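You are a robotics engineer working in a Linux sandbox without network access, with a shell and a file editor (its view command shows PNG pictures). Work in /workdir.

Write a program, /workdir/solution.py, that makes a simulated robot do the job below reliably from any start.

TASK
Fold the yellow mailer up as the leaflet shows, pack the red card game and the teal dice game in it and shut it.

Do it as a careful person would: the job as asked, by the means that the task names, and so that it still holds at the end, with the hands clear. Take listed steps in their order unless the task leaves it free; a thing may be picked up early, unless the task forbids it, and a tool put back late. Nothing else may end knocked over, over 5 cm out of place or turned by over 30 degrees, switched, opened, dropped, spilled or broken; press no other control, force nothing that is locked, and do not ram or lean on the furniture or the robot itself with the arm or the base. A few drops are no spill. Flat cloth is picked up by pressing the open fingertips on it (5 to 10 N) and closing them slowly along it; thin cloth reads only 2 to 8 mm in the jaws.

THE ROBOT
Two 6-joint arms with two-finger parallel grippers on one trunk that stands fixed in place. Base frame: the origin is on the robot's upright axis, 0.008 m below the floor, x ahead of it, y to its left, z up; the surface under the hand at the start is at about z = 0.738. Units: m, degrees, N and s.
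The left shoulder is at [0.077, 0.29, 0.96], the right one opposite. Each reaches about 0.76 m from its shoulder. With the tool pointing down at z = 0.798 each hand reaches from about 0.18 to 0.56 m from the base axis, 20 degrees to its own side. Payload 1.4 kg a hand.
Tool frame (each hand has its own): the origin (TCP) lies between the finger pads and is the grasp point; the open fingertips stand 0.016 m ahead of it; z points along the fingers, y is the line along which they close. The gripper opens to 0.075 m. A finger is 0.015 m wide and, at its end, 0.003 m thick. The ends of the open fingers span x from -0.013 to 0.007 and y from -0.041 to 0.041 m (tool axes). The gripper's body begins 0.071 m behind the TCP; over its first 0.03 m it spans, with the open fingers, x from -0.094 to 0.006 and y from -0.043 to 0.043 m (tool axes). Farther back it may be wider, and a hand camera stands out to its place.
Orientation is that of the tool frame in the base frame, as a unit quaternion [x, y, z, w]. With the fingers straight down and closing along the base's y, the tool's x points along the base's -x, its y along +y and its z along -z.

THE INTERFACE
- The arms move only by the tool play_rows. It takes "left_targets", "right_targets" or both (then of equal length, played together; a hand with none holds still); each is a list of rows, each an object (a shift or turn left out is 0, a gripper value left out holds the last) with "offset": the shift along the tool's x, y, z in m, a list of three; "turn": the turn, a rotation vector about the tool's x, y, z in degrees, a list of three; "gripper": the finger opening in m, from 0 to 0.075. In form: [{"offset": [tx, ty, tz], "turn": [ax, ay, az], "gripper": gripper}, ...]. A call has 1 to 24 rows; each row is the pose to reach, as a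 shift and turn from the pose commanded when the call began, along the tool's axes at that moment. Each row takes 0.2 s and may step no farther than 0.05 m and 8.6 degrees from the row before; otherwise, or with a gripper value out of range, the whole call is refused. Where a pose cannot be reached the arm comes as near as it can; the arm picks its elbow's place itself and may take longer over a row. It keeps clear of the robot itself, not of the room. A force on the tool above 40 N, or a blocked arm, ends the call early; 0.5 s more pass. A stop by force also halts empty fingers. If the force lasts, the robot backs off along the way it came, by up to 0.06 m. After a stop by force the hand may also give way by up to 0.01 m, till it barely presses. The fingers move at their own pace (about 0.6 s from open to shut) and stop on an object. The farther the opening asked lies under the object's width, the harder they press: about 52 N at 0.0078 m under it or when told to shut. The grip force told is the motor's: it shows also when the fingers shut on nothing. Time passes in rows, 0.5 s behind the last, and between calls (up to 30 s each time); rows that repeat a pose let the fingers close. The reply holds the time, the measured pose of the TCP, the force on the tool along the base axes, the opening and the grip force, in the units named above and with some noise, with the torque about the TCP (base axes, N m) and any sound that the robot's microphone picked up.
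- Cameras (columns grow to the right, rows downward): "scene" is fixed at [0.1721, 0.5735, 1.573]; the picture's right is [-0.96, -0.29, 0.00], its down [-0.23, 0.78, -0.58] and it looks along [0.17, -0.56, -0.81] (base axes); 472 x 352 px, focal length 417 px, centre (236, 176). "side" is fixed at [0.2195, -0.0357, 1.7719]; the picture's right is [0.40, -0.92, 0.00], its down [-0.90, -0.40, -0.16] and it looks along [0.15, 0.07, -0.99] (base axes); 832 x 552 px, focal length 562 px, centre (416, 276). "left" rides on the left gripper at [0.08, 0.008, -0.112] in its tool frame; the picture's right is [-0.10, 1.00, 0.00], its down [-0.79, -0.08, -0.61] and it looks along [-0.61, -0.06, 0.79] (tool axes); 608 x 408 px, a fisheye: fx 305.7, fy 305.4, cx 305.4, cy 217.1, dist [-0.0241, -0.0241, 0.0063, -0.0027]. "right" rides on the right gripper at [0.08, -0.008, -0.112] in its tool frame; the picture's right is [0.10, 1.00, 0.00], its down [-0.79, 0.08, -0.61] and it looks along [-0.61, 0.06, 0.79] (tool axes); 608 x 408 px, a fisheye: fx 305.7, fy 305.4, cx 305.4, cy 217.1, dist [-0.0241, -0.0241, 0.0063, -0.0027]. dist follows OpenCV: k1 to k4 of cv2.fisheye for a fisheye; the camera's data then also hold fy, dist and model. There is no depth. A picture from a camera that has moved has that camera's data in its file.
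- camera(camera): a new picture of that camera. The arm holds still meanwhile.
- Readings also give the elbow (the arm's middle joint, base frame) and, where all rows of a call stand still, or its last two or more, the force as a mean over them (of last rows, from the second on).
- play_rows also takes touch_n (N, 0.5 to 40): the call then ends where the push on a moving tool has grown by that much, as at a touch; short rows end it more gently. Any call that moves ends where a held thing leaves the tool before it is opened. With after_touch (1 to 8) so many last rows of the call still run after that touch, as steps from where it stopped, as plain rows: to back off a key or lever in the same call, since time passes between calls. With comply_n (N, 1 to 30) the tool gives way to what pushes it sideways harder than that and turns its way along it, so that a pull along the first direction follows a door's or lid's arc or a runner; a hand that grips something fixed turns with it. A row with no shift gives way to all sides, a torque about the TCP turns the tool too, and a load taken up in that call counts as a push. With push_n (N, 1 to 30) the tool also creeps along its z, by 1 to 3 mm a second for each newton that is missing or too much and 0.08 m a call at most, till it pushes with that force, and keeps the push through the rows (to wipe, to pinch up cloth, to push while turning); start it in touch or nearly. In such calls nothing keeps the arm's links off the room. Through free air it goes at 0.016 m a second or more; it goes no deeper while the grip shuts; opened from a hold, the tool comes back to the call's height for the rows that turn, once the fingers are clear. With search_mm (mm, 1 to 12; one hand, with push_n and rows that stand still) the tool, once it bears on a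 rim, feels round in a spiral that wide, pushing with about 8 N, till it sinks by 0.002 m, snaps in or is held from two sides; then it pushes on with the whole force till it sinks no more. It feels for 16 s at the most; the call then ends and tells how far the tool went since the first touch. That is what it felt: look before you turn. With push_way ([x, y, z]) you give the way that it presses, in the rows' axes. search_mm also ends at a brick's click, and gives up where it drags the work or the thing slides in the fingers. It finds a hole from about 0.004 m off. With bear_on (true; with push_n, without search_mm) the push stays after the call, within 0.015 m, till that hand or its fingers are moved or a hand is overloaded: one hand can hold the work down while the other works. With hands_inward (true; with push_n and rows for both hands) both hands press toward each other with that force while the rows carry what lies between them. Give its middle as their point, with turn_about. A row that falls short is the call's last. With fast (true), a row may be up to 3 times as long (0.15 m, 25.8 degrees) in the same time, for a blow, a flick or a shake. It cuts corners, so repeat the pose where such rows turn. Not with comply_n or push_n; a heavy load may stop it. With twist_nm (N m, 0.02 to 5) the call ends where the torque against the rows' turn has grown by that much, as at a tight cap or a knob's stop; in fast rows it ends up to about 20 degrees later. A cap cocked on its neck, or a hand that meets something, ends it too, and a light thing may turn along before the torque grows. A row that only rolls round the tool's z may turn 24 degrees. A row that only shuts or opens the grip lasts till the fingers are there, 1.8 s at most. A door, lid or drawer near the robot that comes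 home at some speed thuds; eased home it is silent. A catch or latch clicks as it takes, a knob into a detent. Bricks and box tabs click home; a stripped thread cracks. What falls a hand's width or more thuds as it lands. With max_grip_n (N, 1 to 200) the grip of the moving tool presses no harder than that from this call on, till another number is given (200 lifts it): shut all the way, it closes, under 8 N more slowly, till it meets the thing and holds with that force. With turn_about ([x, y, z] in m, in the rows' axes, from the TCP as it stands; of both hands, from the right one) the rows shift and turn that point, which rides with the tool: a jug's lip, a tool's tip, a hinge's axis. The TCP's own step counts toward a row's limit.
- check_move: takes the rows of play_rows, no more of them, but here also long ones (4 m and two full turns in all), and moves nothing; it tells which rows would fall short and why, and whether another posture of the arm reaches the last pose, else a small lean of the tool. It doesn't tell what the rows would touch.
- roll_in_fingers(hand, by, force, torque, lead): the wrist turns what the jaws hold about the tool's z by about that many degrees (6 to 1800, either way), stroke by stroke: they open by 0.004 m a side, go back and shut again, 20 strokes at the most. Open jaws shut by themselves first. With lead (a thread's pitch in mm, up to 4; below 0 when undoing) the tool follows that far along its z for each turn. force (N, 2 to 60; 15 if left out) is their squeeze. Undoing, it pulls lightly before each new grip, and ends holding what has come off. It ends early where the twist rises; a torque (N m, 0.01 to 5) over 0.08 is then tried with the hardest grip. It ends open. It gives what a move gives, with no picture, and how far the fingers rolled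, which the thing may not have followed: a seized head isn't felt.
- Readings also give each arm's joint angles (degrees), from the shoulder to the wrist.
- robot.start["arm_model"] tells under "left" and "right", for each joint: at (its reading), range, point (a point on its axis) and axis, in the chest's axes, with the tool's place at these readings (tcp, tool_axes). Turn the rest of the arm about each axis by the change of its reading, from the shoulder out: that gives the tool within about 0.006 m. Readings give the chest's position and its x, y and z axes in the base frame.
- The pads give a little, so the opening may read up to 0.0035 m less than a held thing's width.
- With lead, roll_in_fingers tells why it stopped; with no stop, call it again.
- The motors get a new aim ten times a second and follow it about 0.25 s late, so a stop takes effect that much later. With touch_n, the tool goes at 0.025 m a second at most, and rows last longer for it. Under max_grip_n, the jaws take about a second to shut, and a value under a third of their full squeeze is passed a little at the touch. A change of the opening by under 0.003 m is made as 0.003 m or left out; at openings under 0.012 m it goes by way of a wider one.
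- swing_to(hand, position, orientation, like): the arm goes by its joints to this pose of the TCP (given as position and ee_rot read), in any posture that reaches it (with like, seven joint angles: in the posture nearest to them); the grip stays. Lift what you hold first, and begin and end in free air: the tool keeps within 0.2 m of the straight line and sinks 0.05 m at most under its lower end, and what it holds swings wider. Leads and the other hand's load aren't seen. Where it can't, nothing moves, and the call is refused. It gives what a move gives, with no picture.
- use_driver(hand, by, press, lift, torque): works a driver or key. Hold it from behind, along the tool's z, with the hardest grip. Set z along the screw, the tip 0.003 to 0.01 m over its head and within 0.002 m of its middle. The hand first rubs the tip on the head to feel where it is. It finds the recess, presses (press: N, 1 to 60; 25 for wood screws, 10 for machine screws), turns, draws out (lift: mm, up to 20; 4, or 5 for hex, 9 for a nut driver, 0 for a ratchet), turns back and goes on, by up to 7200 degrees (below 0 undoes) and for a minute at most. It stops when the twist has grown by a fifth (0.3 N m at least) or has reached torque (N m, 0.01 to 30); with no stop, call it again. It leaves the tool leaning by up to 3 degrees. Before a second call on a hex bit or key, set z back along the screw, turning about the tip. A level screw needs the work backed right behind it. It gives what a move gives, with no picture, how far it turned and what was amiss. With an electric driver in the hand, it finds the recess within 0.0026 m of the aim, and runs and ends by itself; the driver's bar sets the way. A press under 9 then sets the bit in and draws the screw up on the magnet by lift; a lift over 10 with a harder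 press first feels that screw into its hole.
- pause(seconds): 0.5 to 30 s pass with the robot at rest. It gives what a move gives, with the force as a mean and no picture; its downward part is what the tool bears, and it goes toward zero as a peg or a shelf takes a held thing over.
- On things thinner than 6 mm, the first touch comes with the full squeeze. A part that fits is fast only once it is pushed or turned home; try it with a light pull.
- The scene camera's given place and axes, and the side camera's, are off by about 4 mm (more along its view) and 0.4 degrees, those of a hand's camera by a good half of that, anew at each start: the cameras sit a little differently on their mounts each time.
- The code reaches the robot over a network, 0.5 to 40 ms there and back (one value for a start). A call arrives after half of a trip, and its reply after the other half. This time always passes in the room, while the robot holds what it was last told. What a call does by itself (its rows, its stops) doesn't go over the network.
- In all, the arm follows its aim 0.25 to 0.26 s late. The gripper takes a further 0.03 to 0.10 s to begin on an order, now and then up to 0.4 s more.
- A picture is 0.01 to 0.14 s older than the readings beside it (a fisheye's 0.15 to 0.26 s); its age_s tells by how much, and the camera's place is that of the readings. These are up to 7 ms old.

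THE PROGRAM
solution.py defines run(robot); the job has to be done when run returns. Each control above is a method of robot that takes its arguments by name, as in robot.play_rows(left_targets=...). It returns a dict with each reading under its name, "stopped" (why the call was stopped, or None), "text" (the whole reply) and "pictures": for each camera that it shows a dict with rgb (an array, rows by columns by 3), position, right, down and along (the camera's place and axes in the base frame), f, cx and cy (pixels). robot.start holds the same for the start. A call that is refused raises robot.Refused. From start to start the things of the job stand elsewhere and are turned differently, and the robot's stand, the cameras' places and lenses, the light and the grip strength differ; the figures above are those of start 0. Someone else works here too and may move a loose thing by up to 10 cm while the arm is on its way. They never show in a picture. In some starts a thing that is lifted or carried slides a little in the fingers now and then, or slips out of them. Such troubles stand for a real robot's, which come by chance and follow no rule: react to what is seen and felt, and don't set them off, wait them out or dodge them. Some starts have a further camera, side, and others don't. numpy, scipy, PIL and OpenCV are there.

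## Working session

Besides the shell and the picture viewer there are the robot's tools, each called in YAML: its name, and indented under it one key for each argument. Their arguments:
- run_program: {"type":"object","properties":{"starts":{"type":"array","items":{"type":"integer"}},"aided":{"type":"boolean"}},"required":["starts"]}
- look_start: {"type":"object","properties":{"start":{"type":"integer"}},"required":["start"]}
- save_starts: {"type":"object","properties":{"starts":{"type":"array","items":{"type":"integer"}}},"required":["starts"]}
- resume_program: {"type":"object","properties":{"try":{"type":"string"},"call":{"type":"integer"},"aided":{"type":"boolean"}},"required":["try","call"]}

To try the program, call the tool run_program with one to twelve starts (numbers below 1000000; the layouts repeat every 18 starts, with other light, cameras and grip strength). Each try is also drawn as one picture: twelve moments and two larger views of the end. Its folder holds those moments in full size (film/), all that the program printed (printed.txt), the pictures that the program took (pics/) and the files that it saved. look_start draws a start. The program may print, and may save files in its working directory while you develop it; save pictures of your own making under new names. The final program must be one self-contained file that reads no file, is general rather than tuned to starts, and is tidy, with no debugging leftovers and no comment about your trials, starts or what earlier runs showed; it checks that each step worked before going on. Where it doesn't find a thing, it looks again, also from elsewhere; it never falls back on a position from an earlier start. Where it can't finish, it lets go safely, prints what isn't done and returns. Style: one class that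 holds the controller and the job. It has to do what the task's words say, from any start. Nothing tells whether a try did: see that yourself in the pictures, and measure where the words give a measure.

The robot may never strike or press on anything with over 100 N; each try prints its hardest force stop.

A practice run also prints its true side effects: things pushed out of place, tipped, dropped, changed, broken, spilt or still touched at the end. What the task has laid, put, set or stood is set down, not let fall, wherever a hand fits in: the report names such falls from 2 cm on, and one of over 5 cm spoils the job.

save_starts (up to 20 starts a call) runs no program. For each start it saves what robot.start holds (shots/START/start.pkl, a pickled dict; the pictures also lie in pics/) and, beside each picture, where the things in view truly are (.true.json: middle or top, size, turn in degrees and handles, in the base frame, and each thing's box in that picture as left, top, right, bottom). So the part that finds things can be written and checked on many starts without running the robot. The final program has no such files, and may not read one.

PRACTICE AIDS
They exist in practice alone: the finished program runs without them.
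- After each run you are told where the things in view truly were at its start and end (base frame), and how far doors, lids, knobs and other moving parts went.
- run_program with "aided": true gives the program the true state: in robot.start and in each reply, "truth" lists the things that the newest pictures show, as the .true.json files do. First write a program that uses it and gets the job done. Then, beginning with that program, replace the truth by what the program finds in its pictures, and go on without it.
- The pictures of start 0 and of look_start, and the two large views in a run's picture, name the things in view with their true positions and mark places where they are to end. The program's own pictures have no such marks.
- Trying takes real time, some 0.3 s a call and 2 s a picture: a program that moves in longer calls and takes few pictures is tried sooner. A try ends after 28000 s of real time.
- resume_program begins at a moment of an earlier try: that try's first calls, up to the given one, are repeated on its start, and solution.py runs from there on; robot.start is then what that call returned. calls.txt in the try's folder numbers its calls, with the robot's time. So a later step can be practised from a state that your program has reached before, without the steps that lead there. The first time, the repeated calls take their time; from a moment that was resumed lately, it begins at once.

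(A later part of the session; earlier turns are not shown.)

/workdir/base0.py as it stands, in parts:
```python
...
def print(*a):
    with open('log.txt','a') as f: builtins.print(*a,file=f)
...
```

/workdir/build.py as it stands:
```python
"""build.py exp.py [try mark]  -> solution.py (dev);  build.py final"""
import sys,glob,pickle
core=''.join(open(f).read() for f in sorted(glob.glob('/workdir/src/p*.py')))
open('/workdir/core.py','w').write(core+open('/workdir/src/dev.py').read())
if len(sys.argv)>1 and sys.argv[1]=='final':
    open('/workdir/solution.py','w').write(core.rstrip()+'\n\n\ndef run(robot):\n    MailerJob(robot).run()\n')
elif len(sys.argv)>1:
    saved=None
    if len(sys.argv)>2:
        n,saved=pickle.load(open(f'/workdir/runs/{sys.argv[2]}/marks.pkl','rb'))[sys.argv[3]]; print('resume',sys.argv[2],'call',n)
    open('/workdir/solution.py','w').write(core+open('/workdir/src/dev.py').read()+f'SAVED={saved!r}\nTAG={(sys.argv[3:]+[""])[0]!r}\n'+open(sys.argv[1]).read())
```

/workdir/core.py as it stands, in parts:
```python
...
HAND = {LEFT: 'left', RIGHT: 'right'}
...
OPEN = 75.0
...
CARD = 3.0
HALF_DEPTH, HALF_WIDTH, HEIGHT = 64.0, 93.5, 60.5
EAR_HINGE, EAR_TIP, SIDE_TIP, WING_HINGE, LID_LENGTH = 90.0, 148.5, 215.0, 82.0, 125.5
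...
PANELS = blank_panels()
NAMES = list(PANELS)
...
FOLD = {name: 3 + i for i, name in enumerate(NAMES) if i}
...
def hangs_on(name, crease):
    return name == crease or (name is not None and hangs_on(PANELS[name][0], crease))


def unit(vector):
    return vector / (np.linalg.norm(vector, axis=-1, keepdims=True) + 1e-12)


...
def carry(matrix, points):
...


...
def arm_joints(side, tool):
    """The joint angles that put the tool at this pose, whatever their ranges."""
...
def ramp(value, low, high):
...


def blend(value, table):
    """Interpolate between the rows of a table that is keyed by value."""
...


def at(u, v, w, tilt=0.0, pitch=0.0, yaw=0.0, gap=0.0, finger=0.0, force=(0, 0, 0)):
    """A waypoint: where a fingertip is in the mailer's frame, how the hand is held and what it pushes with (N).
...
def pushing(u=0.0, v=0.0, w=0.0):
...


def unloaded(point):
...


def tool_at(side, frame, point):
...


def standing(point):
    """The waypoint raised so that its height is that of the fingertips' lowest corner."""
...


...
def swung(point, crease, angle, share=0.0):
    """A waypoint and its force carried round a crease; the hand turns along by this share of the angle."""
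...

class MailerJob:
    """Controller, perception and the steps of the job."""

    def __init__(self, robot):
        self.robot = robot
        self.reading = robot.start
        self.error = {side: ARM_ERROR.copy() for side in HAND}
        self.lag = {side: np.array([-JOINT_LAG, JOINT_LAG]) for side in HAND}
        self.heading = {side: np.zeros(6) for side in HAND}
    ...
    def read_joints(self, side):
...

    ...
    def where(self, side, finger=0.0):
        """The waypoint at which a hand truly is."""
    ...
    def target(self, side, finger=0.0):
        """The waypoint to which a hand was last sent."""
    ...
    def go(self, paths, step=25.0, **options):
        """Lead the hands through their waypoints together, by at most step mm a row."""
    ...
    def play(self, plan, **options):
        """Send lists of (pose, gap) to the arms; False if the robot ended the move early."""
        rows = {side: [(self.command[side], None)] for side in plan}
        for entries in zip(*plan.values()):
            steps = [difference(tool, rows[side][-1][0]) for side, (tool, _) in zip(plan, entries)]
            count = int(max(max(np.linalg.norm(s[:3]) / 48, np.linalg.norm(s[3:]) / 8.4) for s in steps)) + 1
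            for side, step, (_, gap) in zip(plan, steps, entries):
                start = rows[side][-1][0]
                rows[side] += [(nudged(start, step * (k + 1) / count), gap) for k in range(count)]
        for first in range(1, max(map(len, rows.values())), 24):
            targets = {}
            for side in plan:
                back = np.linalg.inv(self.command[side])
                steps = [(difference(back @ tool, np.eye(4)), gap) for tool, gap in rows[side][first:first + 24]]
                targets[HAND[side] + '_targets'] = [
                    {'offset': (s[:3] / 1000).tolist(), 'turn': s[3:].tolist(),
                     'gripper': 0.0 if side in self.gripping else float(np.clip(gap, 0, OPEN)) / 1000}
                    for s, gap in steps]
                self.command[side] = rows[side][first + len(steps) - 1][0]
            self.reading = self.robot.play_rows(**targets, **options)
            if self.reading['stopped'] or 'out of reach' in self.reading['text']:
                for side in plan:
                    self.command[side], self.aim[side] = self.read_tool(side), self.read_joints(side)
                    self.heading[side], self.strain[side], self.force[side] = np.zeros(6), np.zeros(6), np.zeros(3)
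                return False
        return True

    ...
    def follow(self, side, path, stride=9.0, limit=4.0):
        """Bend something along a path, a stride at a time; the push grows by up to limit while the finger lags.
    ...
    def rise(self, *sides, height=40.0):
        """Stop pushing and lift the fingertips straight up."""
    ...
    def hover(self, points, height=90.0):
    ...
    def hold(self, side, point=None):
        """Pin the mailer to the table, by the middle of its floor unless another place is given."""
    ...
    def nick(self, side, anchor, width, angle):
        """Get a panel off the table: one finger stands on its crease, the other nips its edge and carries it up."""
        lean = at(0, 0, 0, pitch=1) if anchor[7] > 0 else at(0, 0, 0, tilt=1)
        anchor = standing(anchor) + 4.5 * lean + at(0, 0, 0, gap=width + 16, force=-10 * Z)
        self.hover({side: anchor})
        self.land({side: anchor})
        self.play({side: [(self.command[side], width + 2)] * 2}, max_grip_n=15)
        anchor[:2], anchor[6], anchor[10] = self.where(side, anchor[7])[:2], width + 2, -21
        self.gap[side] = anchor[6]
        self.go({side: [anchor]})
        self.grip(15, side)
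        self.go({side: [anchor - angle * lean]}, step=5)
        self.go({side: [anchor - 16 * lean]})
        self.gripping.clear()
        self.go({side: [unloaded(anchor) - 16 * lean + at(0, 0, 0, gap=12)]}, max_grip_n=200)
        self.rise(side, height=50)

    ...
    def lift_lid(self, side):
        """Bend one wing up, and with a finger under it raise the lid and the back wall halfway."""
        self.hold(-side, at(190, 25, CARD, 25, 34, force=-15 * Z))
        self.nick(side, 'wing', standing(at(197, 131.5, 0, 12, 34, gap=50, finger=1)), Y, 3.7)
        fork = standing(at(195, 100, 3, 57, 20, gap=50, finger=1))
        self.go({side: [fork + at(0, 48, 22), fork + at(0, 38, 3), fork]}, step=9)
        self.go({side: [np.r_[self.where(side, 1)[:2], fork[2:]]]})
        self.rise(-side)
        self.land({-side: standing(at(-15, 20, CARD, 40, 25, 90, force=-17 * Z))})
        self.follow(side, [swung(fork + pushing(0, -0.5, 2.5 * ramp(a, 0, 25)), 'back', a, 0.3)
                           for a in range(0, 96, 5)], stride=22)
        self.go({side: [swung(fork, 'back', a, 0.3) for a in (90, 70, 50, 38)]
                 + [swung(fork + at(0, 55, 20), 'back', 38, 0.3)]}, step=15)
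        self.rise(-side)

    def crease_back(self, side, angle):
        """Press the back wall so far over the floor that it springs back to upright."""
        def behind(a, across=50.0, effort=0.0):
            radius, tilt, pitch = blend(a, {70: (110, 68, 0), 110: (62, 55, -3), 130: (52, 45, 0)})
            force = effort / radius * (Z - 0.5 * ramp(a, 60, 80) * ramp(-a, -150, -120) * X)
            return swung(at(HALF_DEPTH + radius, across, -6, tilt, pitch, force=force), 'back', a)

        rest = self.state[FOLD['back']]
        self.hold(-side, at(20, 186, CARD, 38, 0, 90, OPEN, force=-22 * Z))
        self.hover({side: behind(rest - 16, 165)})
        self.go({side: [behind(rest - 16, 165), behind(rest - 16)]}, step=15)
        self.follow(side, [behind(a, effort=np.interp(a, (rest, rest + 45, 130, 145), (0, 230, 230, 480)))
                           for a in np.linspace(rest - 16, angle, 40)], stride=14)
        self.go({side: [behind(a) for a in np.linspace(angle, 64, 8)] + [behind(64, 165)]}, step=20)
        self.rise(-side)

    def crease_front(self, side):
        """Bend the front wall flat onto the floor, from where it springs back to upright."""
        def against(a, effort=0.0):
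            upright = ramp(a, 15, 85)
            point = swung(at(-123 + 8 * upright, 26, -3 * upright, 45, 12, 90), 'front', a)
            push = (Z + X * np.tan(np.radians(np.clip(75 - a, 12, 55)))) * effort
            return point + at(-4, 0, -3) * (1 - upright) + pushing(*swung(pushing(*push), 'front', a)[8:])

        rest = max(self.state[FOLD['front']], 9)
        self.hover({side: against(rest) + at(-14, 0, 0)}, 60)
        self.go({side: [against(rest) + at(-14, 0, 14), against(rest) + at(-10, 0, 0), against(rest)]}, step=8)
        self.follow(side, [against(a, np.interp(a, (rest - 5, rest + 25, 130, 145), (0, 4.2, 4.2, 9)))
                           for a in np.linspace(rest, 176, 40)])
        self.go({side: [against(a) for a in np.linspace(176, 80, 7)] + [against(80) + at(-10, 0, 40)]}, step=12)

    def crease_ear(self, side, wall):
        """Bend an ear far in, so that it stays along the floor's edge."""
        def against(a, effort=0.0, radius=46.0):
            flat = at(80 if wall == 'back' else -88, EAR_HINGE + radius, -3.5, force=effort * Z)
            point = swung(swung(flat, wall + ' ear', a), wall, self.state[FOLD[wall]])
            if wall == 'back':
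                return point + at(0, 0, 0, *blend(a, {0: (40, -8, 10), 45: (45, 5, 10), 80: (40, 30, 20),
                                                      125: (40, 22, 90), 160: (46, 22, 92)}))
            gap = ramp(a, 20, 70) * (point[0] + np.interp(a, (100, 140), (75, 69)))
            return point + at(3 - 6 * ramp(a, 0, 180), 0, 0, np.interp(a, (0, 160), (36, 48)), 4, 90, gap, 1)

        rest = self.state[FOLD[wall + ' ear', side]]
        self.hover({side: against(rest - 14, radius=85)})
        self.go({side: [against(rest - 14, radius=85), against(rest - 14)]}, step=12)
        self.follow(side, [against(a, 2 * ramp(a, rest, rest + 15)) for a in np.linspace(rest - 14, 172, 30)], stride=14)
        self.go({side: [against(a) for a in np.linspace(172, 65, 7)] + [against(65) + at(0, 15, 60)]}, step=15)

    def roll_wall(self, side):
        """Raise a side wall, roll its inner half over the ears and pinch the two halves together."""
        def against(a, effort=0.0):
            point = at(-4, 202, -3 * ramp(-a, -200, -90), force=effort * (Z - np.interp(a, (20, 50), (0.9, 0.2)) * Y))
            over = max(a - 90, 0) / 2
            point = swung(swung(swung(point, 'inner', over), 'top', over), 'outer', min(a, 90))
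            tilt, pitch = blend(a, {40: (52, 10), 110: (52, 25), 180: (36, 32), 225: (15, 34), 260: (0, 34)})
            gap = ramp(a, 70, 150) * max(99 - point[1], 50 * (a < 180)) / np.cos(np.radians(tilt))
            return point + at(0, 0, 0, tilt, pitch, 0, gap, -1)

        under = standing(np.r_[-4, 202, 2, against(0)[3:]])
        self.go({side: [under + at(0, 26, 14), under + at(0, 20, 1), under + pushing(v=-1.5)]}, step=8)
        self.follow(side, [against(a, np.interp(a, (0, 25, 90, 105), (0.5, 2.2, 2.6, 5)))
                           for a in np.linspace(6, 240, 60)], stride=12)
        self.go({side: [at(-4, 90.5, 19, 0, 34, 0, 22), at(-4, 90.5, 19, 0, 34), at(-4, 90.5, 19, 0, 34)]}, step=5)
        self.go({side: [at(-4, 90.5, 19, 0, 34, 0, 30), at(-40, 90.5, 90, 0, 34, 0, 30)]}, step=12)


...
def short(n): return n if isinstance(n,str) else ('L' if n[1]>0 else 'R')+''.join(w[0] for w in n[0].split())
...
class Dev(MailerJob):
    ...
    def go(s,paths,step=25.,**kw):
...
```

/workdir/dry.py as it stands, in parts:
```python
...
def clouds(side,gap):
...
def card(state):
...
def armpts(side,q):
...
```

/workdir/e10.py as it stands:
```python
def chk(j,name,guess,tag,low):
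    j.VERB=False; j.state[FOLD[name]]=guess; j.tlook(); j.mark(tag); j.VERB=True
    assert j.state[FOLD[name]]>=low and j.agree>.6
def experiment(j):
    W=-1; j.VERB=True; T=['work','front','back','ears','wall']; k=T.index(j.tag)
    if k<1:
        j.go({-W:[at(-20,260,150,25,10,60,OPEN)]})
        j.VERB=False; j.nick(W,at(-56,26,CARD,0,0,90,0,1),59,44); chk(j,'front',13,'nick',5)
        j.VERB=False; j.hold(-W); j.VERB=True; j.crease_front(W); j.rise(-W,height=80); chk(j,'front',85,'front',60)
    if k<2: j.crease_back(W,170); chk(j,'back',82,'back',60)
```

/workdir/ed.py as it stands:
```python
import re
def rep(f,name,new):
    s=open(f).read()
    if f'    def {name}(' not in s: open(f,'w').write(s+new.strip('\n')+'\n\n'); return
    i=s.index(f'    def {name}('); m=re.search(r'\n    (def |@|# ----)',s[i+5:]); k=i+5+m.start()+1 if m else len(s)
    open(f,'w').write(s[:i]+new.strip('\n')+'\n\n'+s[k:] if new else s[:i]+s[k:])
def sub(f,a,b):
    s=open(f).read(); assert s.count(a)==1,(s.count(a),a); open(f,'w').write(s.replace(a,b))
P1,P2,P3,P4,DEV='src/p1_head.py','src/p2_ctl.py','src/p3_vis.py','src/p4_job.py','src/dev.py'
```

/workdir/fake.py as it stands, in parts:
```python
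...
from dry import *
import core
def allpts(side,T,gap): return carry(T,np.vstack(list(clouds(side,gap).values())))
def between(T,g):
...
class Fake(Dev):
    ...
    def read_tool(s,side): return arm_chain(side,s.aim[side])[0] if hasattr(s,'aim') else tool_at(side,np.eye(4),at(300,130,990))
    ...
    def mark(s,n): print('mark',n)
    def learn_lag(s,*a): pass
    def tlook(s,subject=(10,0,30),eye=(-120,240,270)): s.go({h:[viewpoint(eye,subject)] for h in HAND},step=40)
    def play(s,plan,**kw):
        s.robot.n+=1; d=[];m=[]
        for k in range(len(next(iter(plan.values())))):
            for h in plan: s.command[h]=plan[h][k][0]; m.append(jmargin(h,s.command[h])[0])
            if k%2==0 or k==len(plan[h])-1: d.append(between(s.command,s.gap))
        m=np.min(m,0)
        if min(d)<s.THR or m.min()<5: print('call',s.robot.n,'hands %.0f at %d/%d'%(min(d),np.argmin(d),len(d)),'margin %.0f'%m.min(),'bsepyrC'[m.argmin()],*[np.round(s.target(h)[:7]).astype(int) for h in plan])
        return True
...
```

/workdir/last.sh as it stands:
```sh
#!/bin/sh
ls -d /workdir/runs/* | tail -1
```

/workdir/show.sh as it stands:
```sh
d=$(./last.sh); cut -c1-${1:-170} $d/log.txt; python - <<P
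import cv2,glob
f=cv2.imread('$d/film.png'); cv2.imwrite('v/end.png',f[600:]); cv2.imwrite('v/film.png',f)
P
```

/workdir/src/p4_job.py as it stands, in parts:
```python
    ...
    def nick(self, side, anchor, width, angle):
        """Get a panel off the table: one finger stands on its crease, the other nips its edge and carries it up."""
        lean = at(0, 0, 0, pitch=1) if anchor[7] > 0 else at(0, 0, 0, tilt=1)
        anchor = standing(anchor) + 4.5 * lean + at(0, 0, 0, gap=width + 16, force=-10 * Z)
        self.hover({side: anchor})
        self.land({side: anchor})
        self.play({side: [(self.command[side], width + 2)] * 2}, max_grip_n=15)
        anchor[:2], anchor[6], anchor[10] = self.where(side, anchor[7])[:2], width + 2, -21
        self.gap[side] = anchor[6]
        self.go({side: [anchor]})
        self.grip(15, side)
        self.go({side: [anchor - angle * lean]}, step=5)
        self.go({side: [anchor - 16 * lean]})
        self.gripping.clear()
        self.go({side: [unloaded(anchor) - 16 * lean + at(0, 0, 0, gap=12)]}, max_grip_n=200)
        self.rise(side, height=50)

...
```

```bash
cd /workdir && python - <<'E'
from ed import *
rep(P4,'crease_ear','''
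    def crease_ear(self, side, wall):
        """Bend an ear far in, so that it stays along the floor's edge."""
        def against(a, effort=0.0):
            flat = at(78 if wall == 'back' else -86, EAR_HINGE + np.interp(a, (100, 150), (42, 47)), -3.5, force=effort * Z)
            point = swung(swung(flat, wall + ' ear', a), wall, 87)
            if wall == 'back':
                return point + at(0, 0, 0, *blend(a, {0: (38, 30), 90: (38, 24), 150: (45, 25)}), 90)
            gap = ramp(a, 20, 70) * (point[0] + np.interp(a, (100, 140), (75, 69)))
            return point + at(3 - 6 * ramp(a, 0, 180), 0, 0, np.interp(a, (0, 160), (36, 48)), 4, 90, gap, 1)

        rest = self.state[FOLD[wall + ' ear', side]]
        first = rest - (40 if wall == 'back' else 16)
        self.hover({side: against(first) + at(0, 60, 0)})
        self.go({side: [against(first) + at(0, 60, 10), against(first)]}, step=12)
        self.follow(side, [against(a, 1.6 * ramp(a, rest, rest + 15)) for a in np.linspace(first, 170, 30)], stride=16)
        self.go({side: [against(a) for a in np.linspace(170, 65, 7)] + [against(65) + at(-10, 40, 60)]}, step=15)
''')
sub(P4,'''        under = standing(np.r_[-4, 202, 2, against(0)[3:]])
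        self.go({side: [under + at(0, 26, 14), under + at(0, 20, 1), under + pushing(v=-1.5)]}, step=8)
''','''        under = standing(np.r_[-4, 204, 1, against(0)[3:]])
        self.hover({side: under + at(0, 18, 0)}, 50)
        self.go({side: [under + at(0, 18, 14), under + at(0, 16, 1), under + pushing(v=-2)]}, step=8)
''')
E
cat >> e10.py <<'E'
    if k<3:
        j.state[FOLD['back ear',W]]=-26;j.state[FOLD['back ear',-W]]=-28
        j.VERB=False; j.hold(-W); j.VERB=True; j.crease_ear(W,'back'); j.crease_ear(W,'front'); j.rise(-W,height=80); j.state[FOLD['back ear',W]]=86; chk(j,('front ear',W),88,'ears',60)
    if k<4:
        j.VERB=False; j.nick(W,at(0,151,CARD,0,15,0,0,-1),56,44); j.state[FOLD['inner',W]]=13; j.tlook(); j.mark('flap')
        j.hold(-W); j.VERB=True; j.roll_wall(W); j.rise(-W,height=80); chk(j,('outer',W),90,'wall',70)
E
python build.py; python fake.py e10.py 039_start3 back
```

```text
mark ears
mark flap
mark wall
```

```bash
cd /workdir && python build.py e10.py 039_start3 back
```

```text
resume 039_start3 call 181
```

resume_program:
  try: "039_start3"
  call: 181
  aided: true

```text
start 3: the program ran to its end; ended at 324 s after 49 calls; force stops 1, the hardest at 40 N; side effects: none; picture: runs/040_start3/film.png
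truly, at the start (base frame, m): yellow mailer middle [0.369, -0.066, 0.733], turned -104.0 degrees; red card game middle [0.392, 0.307, 0.743], turned 127.0 degrees; yellow mailer inside top [0.372, -0.067, 0.735], turned -104.0 degrees; teal dice game middle [0.482, -0.372, 0.744], turned -94.0 degrees; yellow mailer left front ear middle [0.307, 0.071, 0.733], turned to -0.0 degrees (shut 90.0, open 0.0); yellow mailer right outer wall middle [0.339, -0.186, 0.733], turned to 0.0 degrees (shut 90.0, open 0.0); yellow mailer right wall top middle [0.332, -0.218, 0.733], turned to 0.0 degrees (shut 90.0, open 0.0); yellow mailer left outer wall middle [0.398, 0.053, 0.733], turned to 0.0 degrees (shut 90.0, open 0.0); yellow mailer right back ear middle [0.43, -0.203, 0.733], turned to 0.0 degrees (shut 90.0, open 0.0); yellow mailer left wall top middle [0.405, 0.085, 0.733], turned to 0.0 degrees (shut 90.0, open 0.0); yellow mailer right inner wall middle [0.324, -0.249, 0.733], turned to 0.0 degrees (shut 90.0, open 0.0); yellow mailer left inner wall middle [0.413, 0.117, 0.733], turned to 0.0 degrees (shut 90.0, open 0.0); yellow mailer right front ear middle [0.251, -0.159, 0.733], turned to -0.0 degrees (shut 90.0, open 0.0); yellow mailer front wall middle [0.278, -0.044, 0.733], turned to 0.0 degrees (shut 90.0, open 0.0); yellow mailer back wall middle [0.46, -0.088, 0.733], turned to -0.0 degrees (shut 90.0, open 0.0); yellow mailer left back ear middle [0.486, 0.027, 0.733], turned to 0.0 degrees (shut 90.0, open 0.0)
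truly, at the end (base frame, m): yellow mailer middle [0.469, 0.091, 0.733], turned -111.0 degrees; red card game middle [0.392, 0.307, 0.743], turned 127.0 degrees; yellow mailer inside top [0.473, 0.09, 0.735], turned -111.0 degrees; teal dice game middle [0.482, -0.372, 0.744], turned -94.0 degrees; yellow mailer tuck flap middle [0.56, 0.056, 0.94], turned to -1.0 degrees (shut 90.0, open 0.0); yellow mailer right lid wing middle [0.496, -0.019, 0.858], turned to 58.8 degrees (shut 90.0, open 0.0); yellow mailer right inner wall middle [0.402, -0.084, 0.738], turned to 9.0 degrees (shut 90.0, open 0.0); yellow mailer right wall top middle [0.413, -0.054, 0.733], turned to 0.6 degrees (shut 90.0, open 0.0); yellow mailer right front ear middle [0.399, 0.021, 0.765], turned to 88.8 degrees (shut 90.0, open 0.0); yellow mailer lid middle [0.547, 0.061, 0.853], turned to 0.2 degrees (shut 90.0, open 0.0); yellow mailer front wall middle [0.405, 0.116, 0.762], turned to 81.6 degrees (shut 90.0, open 0.0); yellow mailer right outer wall middle [0.425, -0.024, 0.733], turned to -0.0 degrees (shut 90.0, open 0.0); yellow mailer left lid wing middle [0.584, 0.158, 0.855], turned to 0.1 degrees (shut 90.0, open 0.0); yellow mailer right back ear middle [0.492, -0.044, 0.761], turned to -2.9 degrees (shut 90.0, open 0.0); yellow mailer left front ear middle [0.441, 0.228, 0.76], turned to -15.3 degrees (shut 90.0, open 0.0); yellow mailer back wall middle [0.533, 0.067, 0.763], turned to 80.8 degrees (shut 90.0, open 0.0)
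truly, parts that move: yellow mailer left front ear turns from 90 (shut) to 0 (open) degrees: -0 at the start, -37.8 to 0.3 on the way, -15.3 at the end; yellow mailer right outer wall turns from 90 (shut) to 0 (open) degrees: 0 at the start, -11.4 to 0.5 on the way, -0 at the end; yellow mailer right wall top turns from 90 (shut) to 0 (open) degrees: 0 at the start, -3 to 1 on the way, 0.6 at the end; yellow mailer left outer wall turns from 90 (shut) to 0 (open) degrees: 0 at the start, -0.3 to 2 on the way, 0 at the end; yellow mailer right back ear turns from 90 (shut) to 0 (open) degrees: 0 at the start, -49.9 to 2.6 on the way, -2.9 at the end; yellow mailer left wall top turns from 90 (shut) to 0 (open) degrees: 0 at the start, -0.2 to 1.3 on the way, -0 at the end; yellow mailer right inner wall turns from 90 (shut) to 0 (open) degrees: 0 at the start, 0 to 10.7 on the way, 9 at the end; yellow mailer left inner wall turns from 90 (shut) to 0 (open) degrees: 0 at the start, 0 to 1.1 on the way, 0.2 at the end
```

```bash
cd /workdir && ./show.sh 150
```

```text
 186 r[103 163 87] e[-2 0 -3] F[-0.1 0.4 0.7] g0 front=86 back=93 lid=2 Lfe=-19 Lbe=-28 Rbe=-26 Rw=16 M[395 -29 733] -11
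 187 r[124 127 20] e[19 25 6] F[-0.4 -4.6 -2.8] g0 back=80 lid=-5 Rbe=-28 Rw=103
 188 r[117 130 23] e[19 14 9] F[-2.2 -2.7 -0.9] g0 back=82 lid=-0 Rbe=-21 Rw=87
 189 r[19 152 76] e[0 0 -1] F[-0.2 0.5 0.9] g0 back=93 lid=-1 Rt=1 Rfe=-19 Rbe=3 Rw=61 M[395 -27 733] -10
 190 r[-92 182 90] e[-1 0 0] F[0.1 0. -0.1] g0 
 191 r[-92 123 20] e[-1 1 -2] F[-0.2 1.3 2.6] g0 front=77 Rfe=-11 M[395 -26 733] -10
 192 r[-74 128 23] e[2 -2 1] F[0.6 1.1 1.1] g0 front=86 Rfe=-1 M[395 -27 733] -10
 193 r[-52 128 25] e[7 -4 2] F[0.8 0.8 1.6] g0 front=94 Rfe=20
 194 r[-47 127 22] e[-10 4 -3] F[2.1 -1.8 -2.4] g18 back=92 Rfe=28 M[396 -27 733] -10
 195 r[-49 125 22] e[-15 6 -3] F[4. -4.5 -5.3] g26 front=95 Ro=-0
 196 r[-49 126 22] e[-15 6 -3] F[5.1 -5.5 -5.1] g26 Ro=-1 M[396 -27 734] -10
 197 r[-2 99 48] e[32 -21 23] F[0.9 -0.9 0.1] g23 front=92 Ro=0 Rfe=80 M[397 -27 733] -9
 198 r[-38 152 86] e[1 0 1] F[-0.1 -0. -0.1] g41 front=71 back=91 Rfe=90 M[396 -26 733] -10
 199 l[26 28 87] e[1 -2 0] F[-0.2 1. 0.5] g0 
look [395.7 -25.9 732.4 -9.9 70.7 90.6] d [-0. 5.7 1. ] 0.89 339 front=71 lid=-1 Lfe=-13 Rt=1 Rfe=90 Rbe=3 Rw=61 M[396 -26 733] -10
== MARK ears call 202 t 268.0 front=71 lid=-1 Lfe=-13 Rt=1 Rfe=90 Rbe=3 Rw=61 M[396 -26 733] -10
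  KEY 211 the right wrist leant on something, up to 22 N 
  KEY 212 the right wrist leant on something, up to 21 N 
look [419. -9.9 732.4 -11. 83.1 92.6] d [23.3 15.9 -1.1] 0.85 350 front=82 lid=1 tuck=-1 Lfe=-15 Ro=-0 Rt=-1 Ri=6 Rfe=89 Rw=61 M[418 -11 733] -11
== MARK flap call 217 t 295.6 front=82 lid=1 tuck=-1 Lfe=-15 Ro=-0 Rt=-1 Ri=6 Rfe=89 Rw=61 M[418 -11 733] -11
 222 r[-2 222 50] e[2 0 0] F[-0.2 0.1 0.2] g0 back=92 Ro=1 Rbe=-3
 223 r[0 219 1] e[4 15 -3] F[1.6 -9.3 -3.2] g0 Ro=0 Rt=-2 Ri=4
 224 r[0 219 11] e[4 18 -8] F[1.2 -10.4 -0.8] g0 Rt=1 Ri=11 M[419 -10 733] -11
  STOP 225 stopped in row 21 (left hand): the force on the tool passed its limit at 40 N (the readings are from after the stop); the commanded pose is
 225 r[-4 211 7] e[0 120 -12] F[-0. 0.1 0.1] g18 Rt=-1 Ri=6 M[426 12 733] -14
 226 r[-39 86 96] e[1 -4 6] F[0.7 1.6 -0.4] g30 back=88 lid=0 Rt=1 Ri=9 Rw=60 M[465 105 733] -22
 227 l[67 22 245] e[42 -8 158] F[27.1 -18.5 -25.3] g0 back=81 Rw=59 M[469 91 733] -21
look [467. 75.8 732.4 -21.2 81.7 81.1] d [47.9 85.8 -10.1] 0.48 183 front=82 back=81 tuck=-1 Lfe=-15 Rt=1 Ri=9 Rfe=89 Rbe=-3 Rw=59 M[469 91 733] -21
== MARK wall call 230 t 323.9 front=82 back=81 tuck=-1 Lfe=-15 Rt=1 Ri=9 Rfe=89 Rbe=-3 Rw=59 M[469 91 733] -21
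Traceback (most recent call last):
  File "solution.py", line 911, in run
    try: experiment(j)
         ~~~~~~~~~~^^^
  File "solution.py", line 935, in experiment
    j.hold(-W); j.VERB=True; j.roll_wall(W); j.rise(-W,height=80); chk(j,('outer',W),90,'wall',70)
                                                                   ~~~^^^^^^^^^^^^^^^^^^^^^^^^^^^^
  File "solution.py", line 922, in chk
    assert j.state[FOLD[name]]>=low and j.agree>.6
           ^^^^^^^^^^^^^^^^^^^^^^^^^^^^^^^^^^^^^^^
AssertionError

END t 323.9 calls 230 front=82 back=81 tuck=-1 Lfe=-15 Rt=1 Ri=9 Rfe=89 Rbe=-3 Rw=59 M[469 91 733] -21
```

```bash
cd /workdir
python - <<'E'
from ed import *
sub(P2,'class MailerJob:','class MailerJob:')
rep(P2,'let_go','')
rep(P2,'follow','''
    def bend(self, side, path, first, last, back=None, stride=12.0):
        """Push a panel along path(angle), a stride at a time, harder while the finger lags; then ease it back.

        Gives False if the finger stalls or comes off the path.
        """
        angles = np.linspace(first, last, 150)
        points = np.array([path(angle) for angle in angles])
        along = np.r_[0, np.cumsum(np.linalg.norm(np.diff(points[:, :3], axis=0), axis=1))]
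        ways, push, done, stalls = unit(np.gradient(points[:, :3], axis=0)), 0.0, 0.0, 0
        while done < along[-1] - 2 and stalls < 6:
            goal = np.abs(along - done - stride).argmin()
            self.go({side: [points[goal] + pushing(*push * ways[goal])]}, step=7)
            offsets = self.where(side, points[goal, 7])[:3] - points[:, :3]
            nearest = np.linalg.norm(offsets, axis=1).argmin()
            reached = along[nearest] + offsets[nearest] @ ways[nearest]
            if np.linalg.norm(np.cross(offsets[nearest], ways[nearest])) > 18:
                break
            push = np.clip(push + 0.1 * (along[goal] - reached) + 0.3 * stalls, -4, 5)
            done, stalls = max(done, reached), (stalls + 1) * (reached < done + 1)
        if back is not None:
            retreat = np.linspace(angles[nearest], min(back, (first + angles[nearest]) / 2), 7)
            self.go({side: [unloaded(path(angle)) for angle in retreat]}, step=15)
        return done > along[-1] - 6
''')
sub(P2,'''                for side in plan:
                    self.command[side], self.aim[side] = self.read_tool(side), self.read_joints(side)
                    self.heading[side], self.strain[side], self.force[side] = np.zeros(6), np.zeros(6), np.zeros(3)
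                return False
        return True
''','''                raise RuntimeError('a move ended early')
''')
sub(P2,"; False if the robot ended the move early.",".")
sub(P4,'''        self.follow(side, [swung(fork + pushing(0, -0.5, 2.5 * ramp(a, 0, 25)), 'back', a, 0.3)
                           for a in range(0, 96, 5)], stride=22)
        self.go({side: [swung(fork, 'back', a, 0.3) for a in (90, 70, 50, 38)]
                 + [swung(fork + at(0, 55, 20), 'back', 38, 0.3)]}, step=15)
''','''        self.bend(side, lambda a: swung(fork + pushing(0, -0.5, 2.2 * ramp(a, 0, 25)), 'back', a, 0.3), 0, 95, 36, 22)
        self.go({side: [swung(fork + at(0, 55, 20), 'back', 36, 0.3)]}, step=15)
''')
rep(P4,'crease_back','''
    def crease_back(self, side):
        """Press the back wall so far over the floor that it springs back to upright, and lean the lid away."""
        def behind(a, across=50.0):
            radius, tilt, pitch = blend(a, {70: (110, 68, 0), 110: (62, 55, -3), 130: (48, 45, -8)})
            effort = np.interp(a, (rest, rest + 45, 130, 143), (0, 210, 210, 480)) / radius
            force = effort * (Z - 0.5 * ramp(a, 60, 80) * X)
            return swung(at(HALF_DEPTH + radius, across, -6, tilt, pitch, force=force), 'back', a)

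        def under(a, across=60.0):
            return swung(swung(at(232, across, 9, 66, 8, force=-1.8 * ramp(-a, 0, 12) * Z), 'lid', a), 'back', 144)

        rest = self.state[FOLD['back']]
        self.hold(-side, at(20, 186, CARD, 38, 0, 90, OPEN, force=-22 * Z))
        self.hover({side: behind(rest - 16, 165)})
        self.go({side: [behind(rest - 16, 165), behind(rest - 16)]}, step=15)
        pressed = self.bend(side, behind, rest - 16, 146, stride=16)
        if pressed:
            self.rise(-side, height=85)
            self.go({-side: [under(9, 170), under(9, 100)]}, step=15)
            self.bend(-side, lambda a: under(a, np.interp(a, (-30, 9), (65, 100))), 9, -66, -10, 22)
            self.go({-side: [unloaded(under(-10, 170))]})
        self.go({side: [unloaded(behind(a)) for a in np.linspace(146, 115, 3)] + [unloaded(behind(115, 175))]}, step=12)
''')
rep(P4,'crease_front','''
    def crease_front(self, side):
        """Bend the front wall so far over the floor that it springs back to upright."""
        def against(a):
            upright = ramp(a, 15, 85)
            effort = np.interp(a, (rest, rest + 25, 128, 140), (0, 4, 4, 9))
            force = effort * (Z + X * np.tan(np.radians(np.clip(85 - a, 12, 55))))
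            point = swung(at(-123 + 8 * upright, 26, -3 * upright, 45, 12, 90, force=force), 'front', a)
            return point + at(-4, 0, -3) * (1 - upright)

        rest = max(self.state[FOLD['front']], 11)
        self.hover({side: against(rest) + at(-14, 0, 0)})
        self.go({side: [against(rest) + at(-14, 0, 14), against(rest) + at(-10, 0, 0), against(rest)]}, step=10)
        self.bend(side, against, rest, 142, 78, 10)
        self.go({side: [self.target(side) + at(-10, 0, 40)]})
''')
rep(P4,'crease_ear','''
    def crease_back_ear(self, side):
        """Bend a back ear far in, in two strokes, so that it stays along the floor's edge."""
        def against(a):
            flat = at(78, EAR_HINGE + 46, -5, force=1.5 * ramp(a, rest, rest + 15) * Z)
            return swung(swung(flat, 'back ear', a), 'back', 85)

        rest = self.state[FOLD['back ear', side]]
        if rest < 40:
            self.stroke(side, lambda a: against(a) + at(0, 0, 0, *blend(a, {0: (42, -8), 45: (50, -3), 100: (48, 30)})),
                        rest - 14, 105, 50)
            rest = 50
        self.stroke(side, lambda a: against(a) + at(0, 0, 0, np.interp(a, (90, 150), (38, 45)), 22, 90), rest - 20, 170, 70)

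    def crease_front_ear(self, side):
        """Bend a front ear far in with one finger, while the other one backs the wall."""
        def against(a):
            flat = at(-78 - 6 * ramp(a, 60, 120), EAR_HINGE + 45, -3.5, force=1.5 * ramp(a, rest, rest + 15) * Z)
            point = swung(swung(flat, 'front ear', a), 'front', 87)
            gap = ramp(a, 45, 85) * (point[0] + np.interp(a, (100, 140), (78, 69)))
            tilt, pitch = blend(a, {40: (30, 22), 85: (38, 4), 160: (47, 3)})
            return point + at(3 - 6 * ramp(a, 0, 180), 0, 0, tilt, pitch, 90, gap, 1)

        rest = self.state[FOLD['front ear', side]]
        self.stroke(side, against, rest - 20, 170, 65)

    def stroke(self, side, path, first, last, back):
        """Reach in from the side, bend a panel along its path, and leave upward and outward."""
        self.hover({side: path(first) + at(0, 45, 0)})
        self.go({side: [path(first) + at(0, 45, 15), path(first)]}, step=12)
        self.bend(side, path, first, last, back, 16)
        self.go({side: [self.target(side) + at(0, 50, 50)]})
''')
sub(P4,'''        def against(a, effort=0.0):
            point = at(-4, 202,''','''        def against(a):
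            effort = np.interp(a, (0, 25, 90, 105), (0.5, 1.8, 2.0, 4))
            point = at(-4, 203,''')
sub(P4,'''        self.follow(side, [against(a, np.interp(a, (0, 25, 90, 105), (0.5, 2.2, 2.6, 5)))
                           for a in np.linspace(6, 240, 60)], stride=12)
''','''        if not self.bend(side, against, 3, 240):
            raise RuntimeError('a side wall would not roll over')
''')
sub(P4,"{40: (52, 10), 110: (52, 25), 180: (36, 32), 225: (15, 34), 260: (0, 34)}","{40: (54, 0), 110: (52, 18), 180: (36, 25), 225: (15, 26), 260: (0, 26)}")
s=open(P4).read().replace("19, 0, 34","19, 0, 26").replace("90, 0, 34","90, 0, 26"); open(P4,'w').write(s)
s=open('fake.py').read()
s=s.replace("        m=np.min(m,0)\n","""        m=np.min(m,0); fn={f.function for f in inspect.stack(0)}
        for h in plan:
            skip=['floor']
            if fn&{'crease_back','lift_lid'}: skip+=[n for n in NAMES if hangs_on(n,'back')]
            if 'crease_front' in fn: skip+=[n for n in NAMES if hangs_on(n,'front')]
            for f,ns in SKIP.items():
                if f in fn: skip+=[n if n in PANELS else (n,h) for n in ns]
            keep=~np.isin(LAB,[NAMES.index(n) for n in skip]); C=card(s.state); keep&=C[:,2]>s.state[2]+5; w=(99,)
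            t=cKDTree(np.vstack([C[keep],[0,0,0]])); lb=np.r_[LAB[keep],0]
            for k,(T,g) in list(enumerate(s.true[h]))[::-2]:
                L=np.vstack(list(clouds(h,g).values())); P=carry(T,L[L[:,2]<-5]); e,i=t.query(P); A=armpts(h,arm_joints(h,T)); ea,ia=t.query(A); B=carry(T,L[L[:,2]<-40])
                w=min(w,(e.min()-1.5,short(NAMES[lb[i[e.argmin()]]]),k),(ea.min()-35,'arm-'+short(NAMES[lb[ia[ea.argmin()]]]),k),(B[:,2].min()-s.state[2]-8,'table',k))
            if w[0]<s.CTHR: print('call',s.robot.n,HAND[h],'card %.0f %s row %d'%w,[f for f in fn if f in dir(MailerJob) and f not in('go','play')],np.round(s.target(h)[:7]).astype(int))
            s.true[h]=[]
""").replace("    def learn_lag(s,*a): pass","""    def learn_lag(s,*a): pass
    true={1:[],-1:[]}; CTHR=8
    def lead(s,h,p): s.true[h].append((tool_at(h,s.frame,p),p[6])); return Dev.lead(s,h,p)""").replace("import core\n","import core,inspect\nSKIP=dict(crease_back_ear=['back ear'],crease_front_ear=['front ear'],roll_wall=['outer','top','inner','front ear','back ear'])\n")
open('fake.py','w').write(s)
E
cat > e10.py <<'E'
def guess(j,**k):
    for n in NAMES:
        if short(n) in k: j.state[FOLD[n]]=k[short(n)]
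def chk(j,tag,low,**k):
    j.VERB=False; guess(j,**k); j.tlook(); j.mark(tag); j.VERB=True
    assert min(j.state[FOLD[n]] for n in NAMES if short(n)==list(k)[0])>=low and j.agree>.6
def experiment(j):
    W=-1; j.VERB=True; T=['front','back','flap','ears','wall']; k=T.index(j.tag)
    if k<1: j.crease_back(W); chk(j,'back',60,back=84,lid=-30)
    if k<2:
        j.VERB=False; j.go({-W:[at(-20,260,150,25,10,60,OPEN)]}); j.nick(W,at(-5,151,CARD,0,20,0,0,-1),56,44); chk(j,'flap',9,Ri=13)
    if k<3:
        j.VERB=False; j.hold(-W); j.VERB=True; j.crease_back_ear(W); guess(j,Rbe=86); j.crease_front_ear(W); j.rise(-W,height=80); chk(j,'ears',60,Rbe=86,Rfe=88)
    if k<4:
        j.VERB=False; j.hold(-W); j.VERB=True; j.roll_wall(W); j.rise(-W,height=80); chk(j,'wall',70,Ro=90,Rt=90,Ri=90)
E
python build.py; python fake.py e10.py 039_start3 front
```

```text
mark back
call 179 hands 337 at 0/2 margin -13 C [ -5 180   3   5  20   0  58]
call 180 hands 340 at 0/3 margin -13 C [ -5 180   3   5  20   0  58]
call 181 hands 200 at 4/5 margin 0 C [ -5 173  23 -39  20   0  58]
mark flap
call 212 hands 128 at 5/6 margin 4 e [-94 122  14  30  22  90   0]
call 217 right card 2 front row 4 ['stroke', 'bend', 'crease_front_ear'] [-37 113  16  34  13  90  24]
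call 218 right card 2 front row 0 ['stroke', 'bend', 'crease_front_ear'] [-49  98  19  38   4  90  57]
call 221 right card 7 front row 3 ['stroke', 'bend', 'crease_front_ear'] [-53  56  22  45   3  90  35]
call 222 right card 7 front row 3 ['stroke', 'bend', 'crease_front_ear'] [-60  48  22  47   3  90  22]
call 223 right card 3 front row 1 ['stroke', 'bend', 'crease_front_ear'] [-63  46  22  47   3  90  17]
call 224 right card 2 front row 12 ['stroke', 'bend', 'crease_front_ear'] [-38 112  16  34  12  90  26]
mark ears
call 233 right card 4 table row 9 ['roll_wall'] [ -4 204   3  54   0   0   0]
call 234 right card 8 table row 0 ['bend', 'roll_wall'] [ -4 202  15  54   0   0   0]
mark wall
```

```bash
cd /workdir && python - <<'E'
from ed import *
sub(P4,"gap = ramp(a, 45, 85) * (point[0] + np.interp(a, (100, 140), (78, 69)))","gap = max(point[0] + np.interp(a, (100, 140), (80, 69)), 0)")
sub(P4,"{40: (30, 22), 85: (38, 4), 160: (47, 3)}","{10: (34, 20), 65: (45, 7), 160: (47, 3)}")
sub(P4,"at(-78 - 6 * ramp(a, 60, 120)","at(-79 - 5 * ramp(a, 20, 80)")
E
sed -i 's/at(-5,151,CARD,0,20,0,0,-1)/at(-5,151,CARD,0,10,0,0,-1)/' e10.py; python build.py; python fake.py e10.py 039_start3 front
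```

```text
mark back
call 181 right card -1 Rw row 7 ['nick'] [ -5 173  22 -39  10   0  58]
call 182 right card -1 Rw row 0 ['nick'] [ -5 179  10 -11  10   0  58]
call 183 right card 2 Rw row 1 ['nick'] [ -5 185  11 -11  10   0  70]
call 184 right card 2 Rw row 0 ['rise', 'nick'] [ -5 185  61 -11  10   0  70]
mark flap
call 212 hands 137 at 5/6 margin 2 e [-94 122  15  34  20  90   0]
call 221 right card 7 front row 3 ['stroke', 'crease_front_ear', 'bend'] [-53  56  22  47   4  90  35]
call 222 right card 7 front row 3 ['stroke', 'crease_front_ear', 'bend'] [-60  48  22  47   3  90  22]
call 223 right card 3 front row 1 ['stroke', 'crease_front_ear', 'bend'] [-63  46  22  47   3  90  17]
mark ears
call 233 right card 4 table row 9 ['roll_wall'] [ -4 204   3  54   0   0   0]
call 234 right card 8 table row 0 ['roll_wall', 'bend'] [ -4 202  15  54   0   0   0]
mark wall
```

```bash
cd /workdir && sed -i 's/width + 2, -21/width + 2, -17/; s/{10: (34, 20), 65/{10: (34, 16), 65/' src/p4_job.py; python build.py; for o in "-12,151,CARD,0,17" "-34,151,CARD,0,11"; do sed -i -E "s/at\(-[0-9]+,151,CARD,0,[0-9]+/at($o/" e10.py;  python fake.py e10.py 039_start3 front | sed -n '/mark back/,/mark flap/p'; done
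```

```text
mark back
call 179 hands 335 at 0/1 margin -0 C [-12 180   2   5  17   0  58]
call 180 hands 335 at 0/3 margin -0 C [-12 180   2   5  17   0  58]
mark flap
mark back
call 179 hands 333 at 0/1 margin 1 C [-34 180   2   5  11   0  58]
call 180 hands 333 at 0/3 margin 1 C [-34 180   2   5  11   0  58]
call 181 right card 5 front row 7 ['nick'] [-34 173  23 -39  11   0  58]
call 182 right card 7 front row 0 ['nick'] [-34 179  10 -11  11   0  58]
mark flap
```

```bash
cd /workdir && python - <<'E'
from ed import *
sub(P4,"at(0, 0, 0, gap=width + 16, force=-10 * Z)","at(0, 0, 0, gap=width + 16, force=(0.1 * anchor[4], 0, -10))")
sub(P4,"anchor[:2], anchor[6], anchor[10] = self.where(side, anchor[7])[:2], width + 2, -17","anchor[:2], anchor[6], anchor[8:] = self.where(side, anchor[7])[:2], width + 2, 1.7 * anchor[8:]")
E
sed -i -E "s/at\(-[0-9]+,151,CARD,0,[0-9]+/at(-10,151,CARD,0,17/" e10.py; python build.py; python fake.py e10.py 039_start3 front | sed -n '/mark back/,/mark flap/p'; python build.py e10.py 039_start3 front
```

```text
mark back
mark flap
resume 039_start3 call 140
```

resume_program:
  try: "039_start3"
  call: 140
  aided: true

```text
start 3: the program ran to its end; ended at 244 s after 41 calls; force stops 0; side effects: none; picture: runs/041_start3/film.png
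truly, at the start (base frame, m): yellow mailer middle [0.369, -0.066, 0.733], turned -104.0 degrees; red card game middle [0.392, 0.307, 0.743], turned 127.0 degrees; yellow mailer inside top [0.372, -0.067, 0.735], turned -104.0 degrees; teal dice game middle [0.482, -0.372, 0.744], turned -94.0 degrees; yellow mailer left front ear middle [0.307, 0.071, 0.733], turned to -0.0 degrees (shut 90.0, open 0.0); yellow mailer right outer wall middle [0.339, -0.186, 0.733], turned to 0.0 degrees (shut 90.0, open 0.0); yellow mailer right wall top middle [0.332, -0.218, 0.733], turned to 0.0 degrees (shut 90.0, open 0.0); yellow mailer left outer wall middle [0.398, 0.053, 0.733], turned to 0.0 degrees (shut 90.0, open 0.0); yellow mailer right back ear middle [0.43, -0.203, 0.733], turned to 0.0 degrees (shut 90.0, open 0.0); yellow mailer left wall top middle [0.405, 0.085, 0.733], turned to 0.0 degrees (shut 90.0, open 0.0); yellow mailer right inner wall middle [0.324, -0.249, 0.733], turned to 0.0 degrees (shut 90.0, open 0.0); yellow mailer left inner wall middle [0.413, 0.117, 0.733], turned to 0.0 degrees (shut 90.0, open 0.0); yellow mailer right front ear middle [0.251, -0.159, 0.733], turned to -0.0 degrees (shut 90.0, open 0.0); yellow mailer front wall middle [0.278, -0.044, 0.733], turned to 0.0 degrees (shut 90.0, open 0.0); yellow mailer back wall middle [0.46, -0.088, 0.733], turned to -0.0 degrees (shut 90.0, open 0.0); yellow mailer left back ear middle [0.486, 0.027, 0.733], turned to 0.0 degrees (shut 90.0, open 0.0)
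truly, at the end (base frame, m): yellow mailer middle [0.372, -0.031, 0.733], turned -106.0 degrees; red card game middle [0.392, 0.307, 0.743], turned 127.0 degrees; yellow mailer inside top [0.376, -0.033, 0.735], turned -106.0 degrees; teal dice game middle [0.482, -0.372, 0.744], turned -94.0 degrees; yellow mailer right inner wall middle [0.32, -0.212, 0.733], turned to -0.0 degrees (shut 90.0, open 0.0); yellow mailer right wall top middle [0.329, -0.181, 0.733], turned to 0.0 degrees (shut 90.0, open 0.0); yellow mailer right outer wall middle [0.338, -0.15, 0.733], turned to 0.0 degrees (shut 90.0, open 0.0); yellow mailer right front ear middle [0.269, -0.124, 0.761], turned to -18.7 degrees (shut 90.0, open 0.0); yellow mailer right back ear middle [0.408, -0.164, 0.761], turned to -11.8 degrees (shut 90.0, open 0.0); yellow mailer right lid wing middle [0.405, -0.148, 0.857], turned to 19.3 degrees (shut 90.0, open 0.0); yellow mailer left inner wall middle [0.424, 0.15, 0.733], turned to 0.2 degrees (shut 90.0, open 0.0); yellow mailer front wall middle [0.31, -0.014, 0.763], turned to 88.4 degrees (shut 90.0, open 0.0); yellow mailer left wall top middle [0.415, 0.118, 0.733], turned to -0.2 degrees (shut 90.0, open 0.0); yellow mailer left lid wing middle [0.481, 0.04, 0.855], turned to -41.3 degrees (shut 90.0, open 0.0); yellow mailer back wall middle [0.435, -0.049, 0.763], turned to 87.5 degrees (shut 90.0, open 0.0); yellow mailer left front ear middle [0.333, 0.101, 0.761], turned to -18.7 degrees (shut 90.0, open 0.0)
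truly, parts that move: yellow mailer left front ear turns from 90 (shut) to 0 (open) degrees: -0 at the start, -37.8 to 0.3 on the way, -18.7 at the end; yellow mailer right outer wall turns from 90 (shut) to 0 (open) degrees: 0 at the start, 0 to 0.2 on the way, 0 at the end; yellow mailer right wall top turns from 90 (shut) to 0 (open) degrees: 0 at the start, 0 to 0 on the way, 0 at the end; yellow mailer left outer wall turns from 90 (shut) to 0 (open) degrees: 0 at the start, 0 to 2 on the way, 0 at the end; yellow mailer right back ear turns from 90 (shut) to 0 (open) degrees: 0 at the start, -28.6 to 0 on the way, -11.8 at the end; yellow mailer left wall top turns from 90 (shut) to 0 (open) degrees: 0 at the start, -0.2 to 1.3 on the way, -0.2 at the end; yellow mailer right inner wall turns from 90 (shut) to 0 (open) degrees: 0 at the start, 0 to 0 on the way, -0 at the end; yellow mailer left inner wall turns from 90 (shut) to 0 (open) degrees: 0 at the start, 0 to 1 on the way, 0.2 at the end
```

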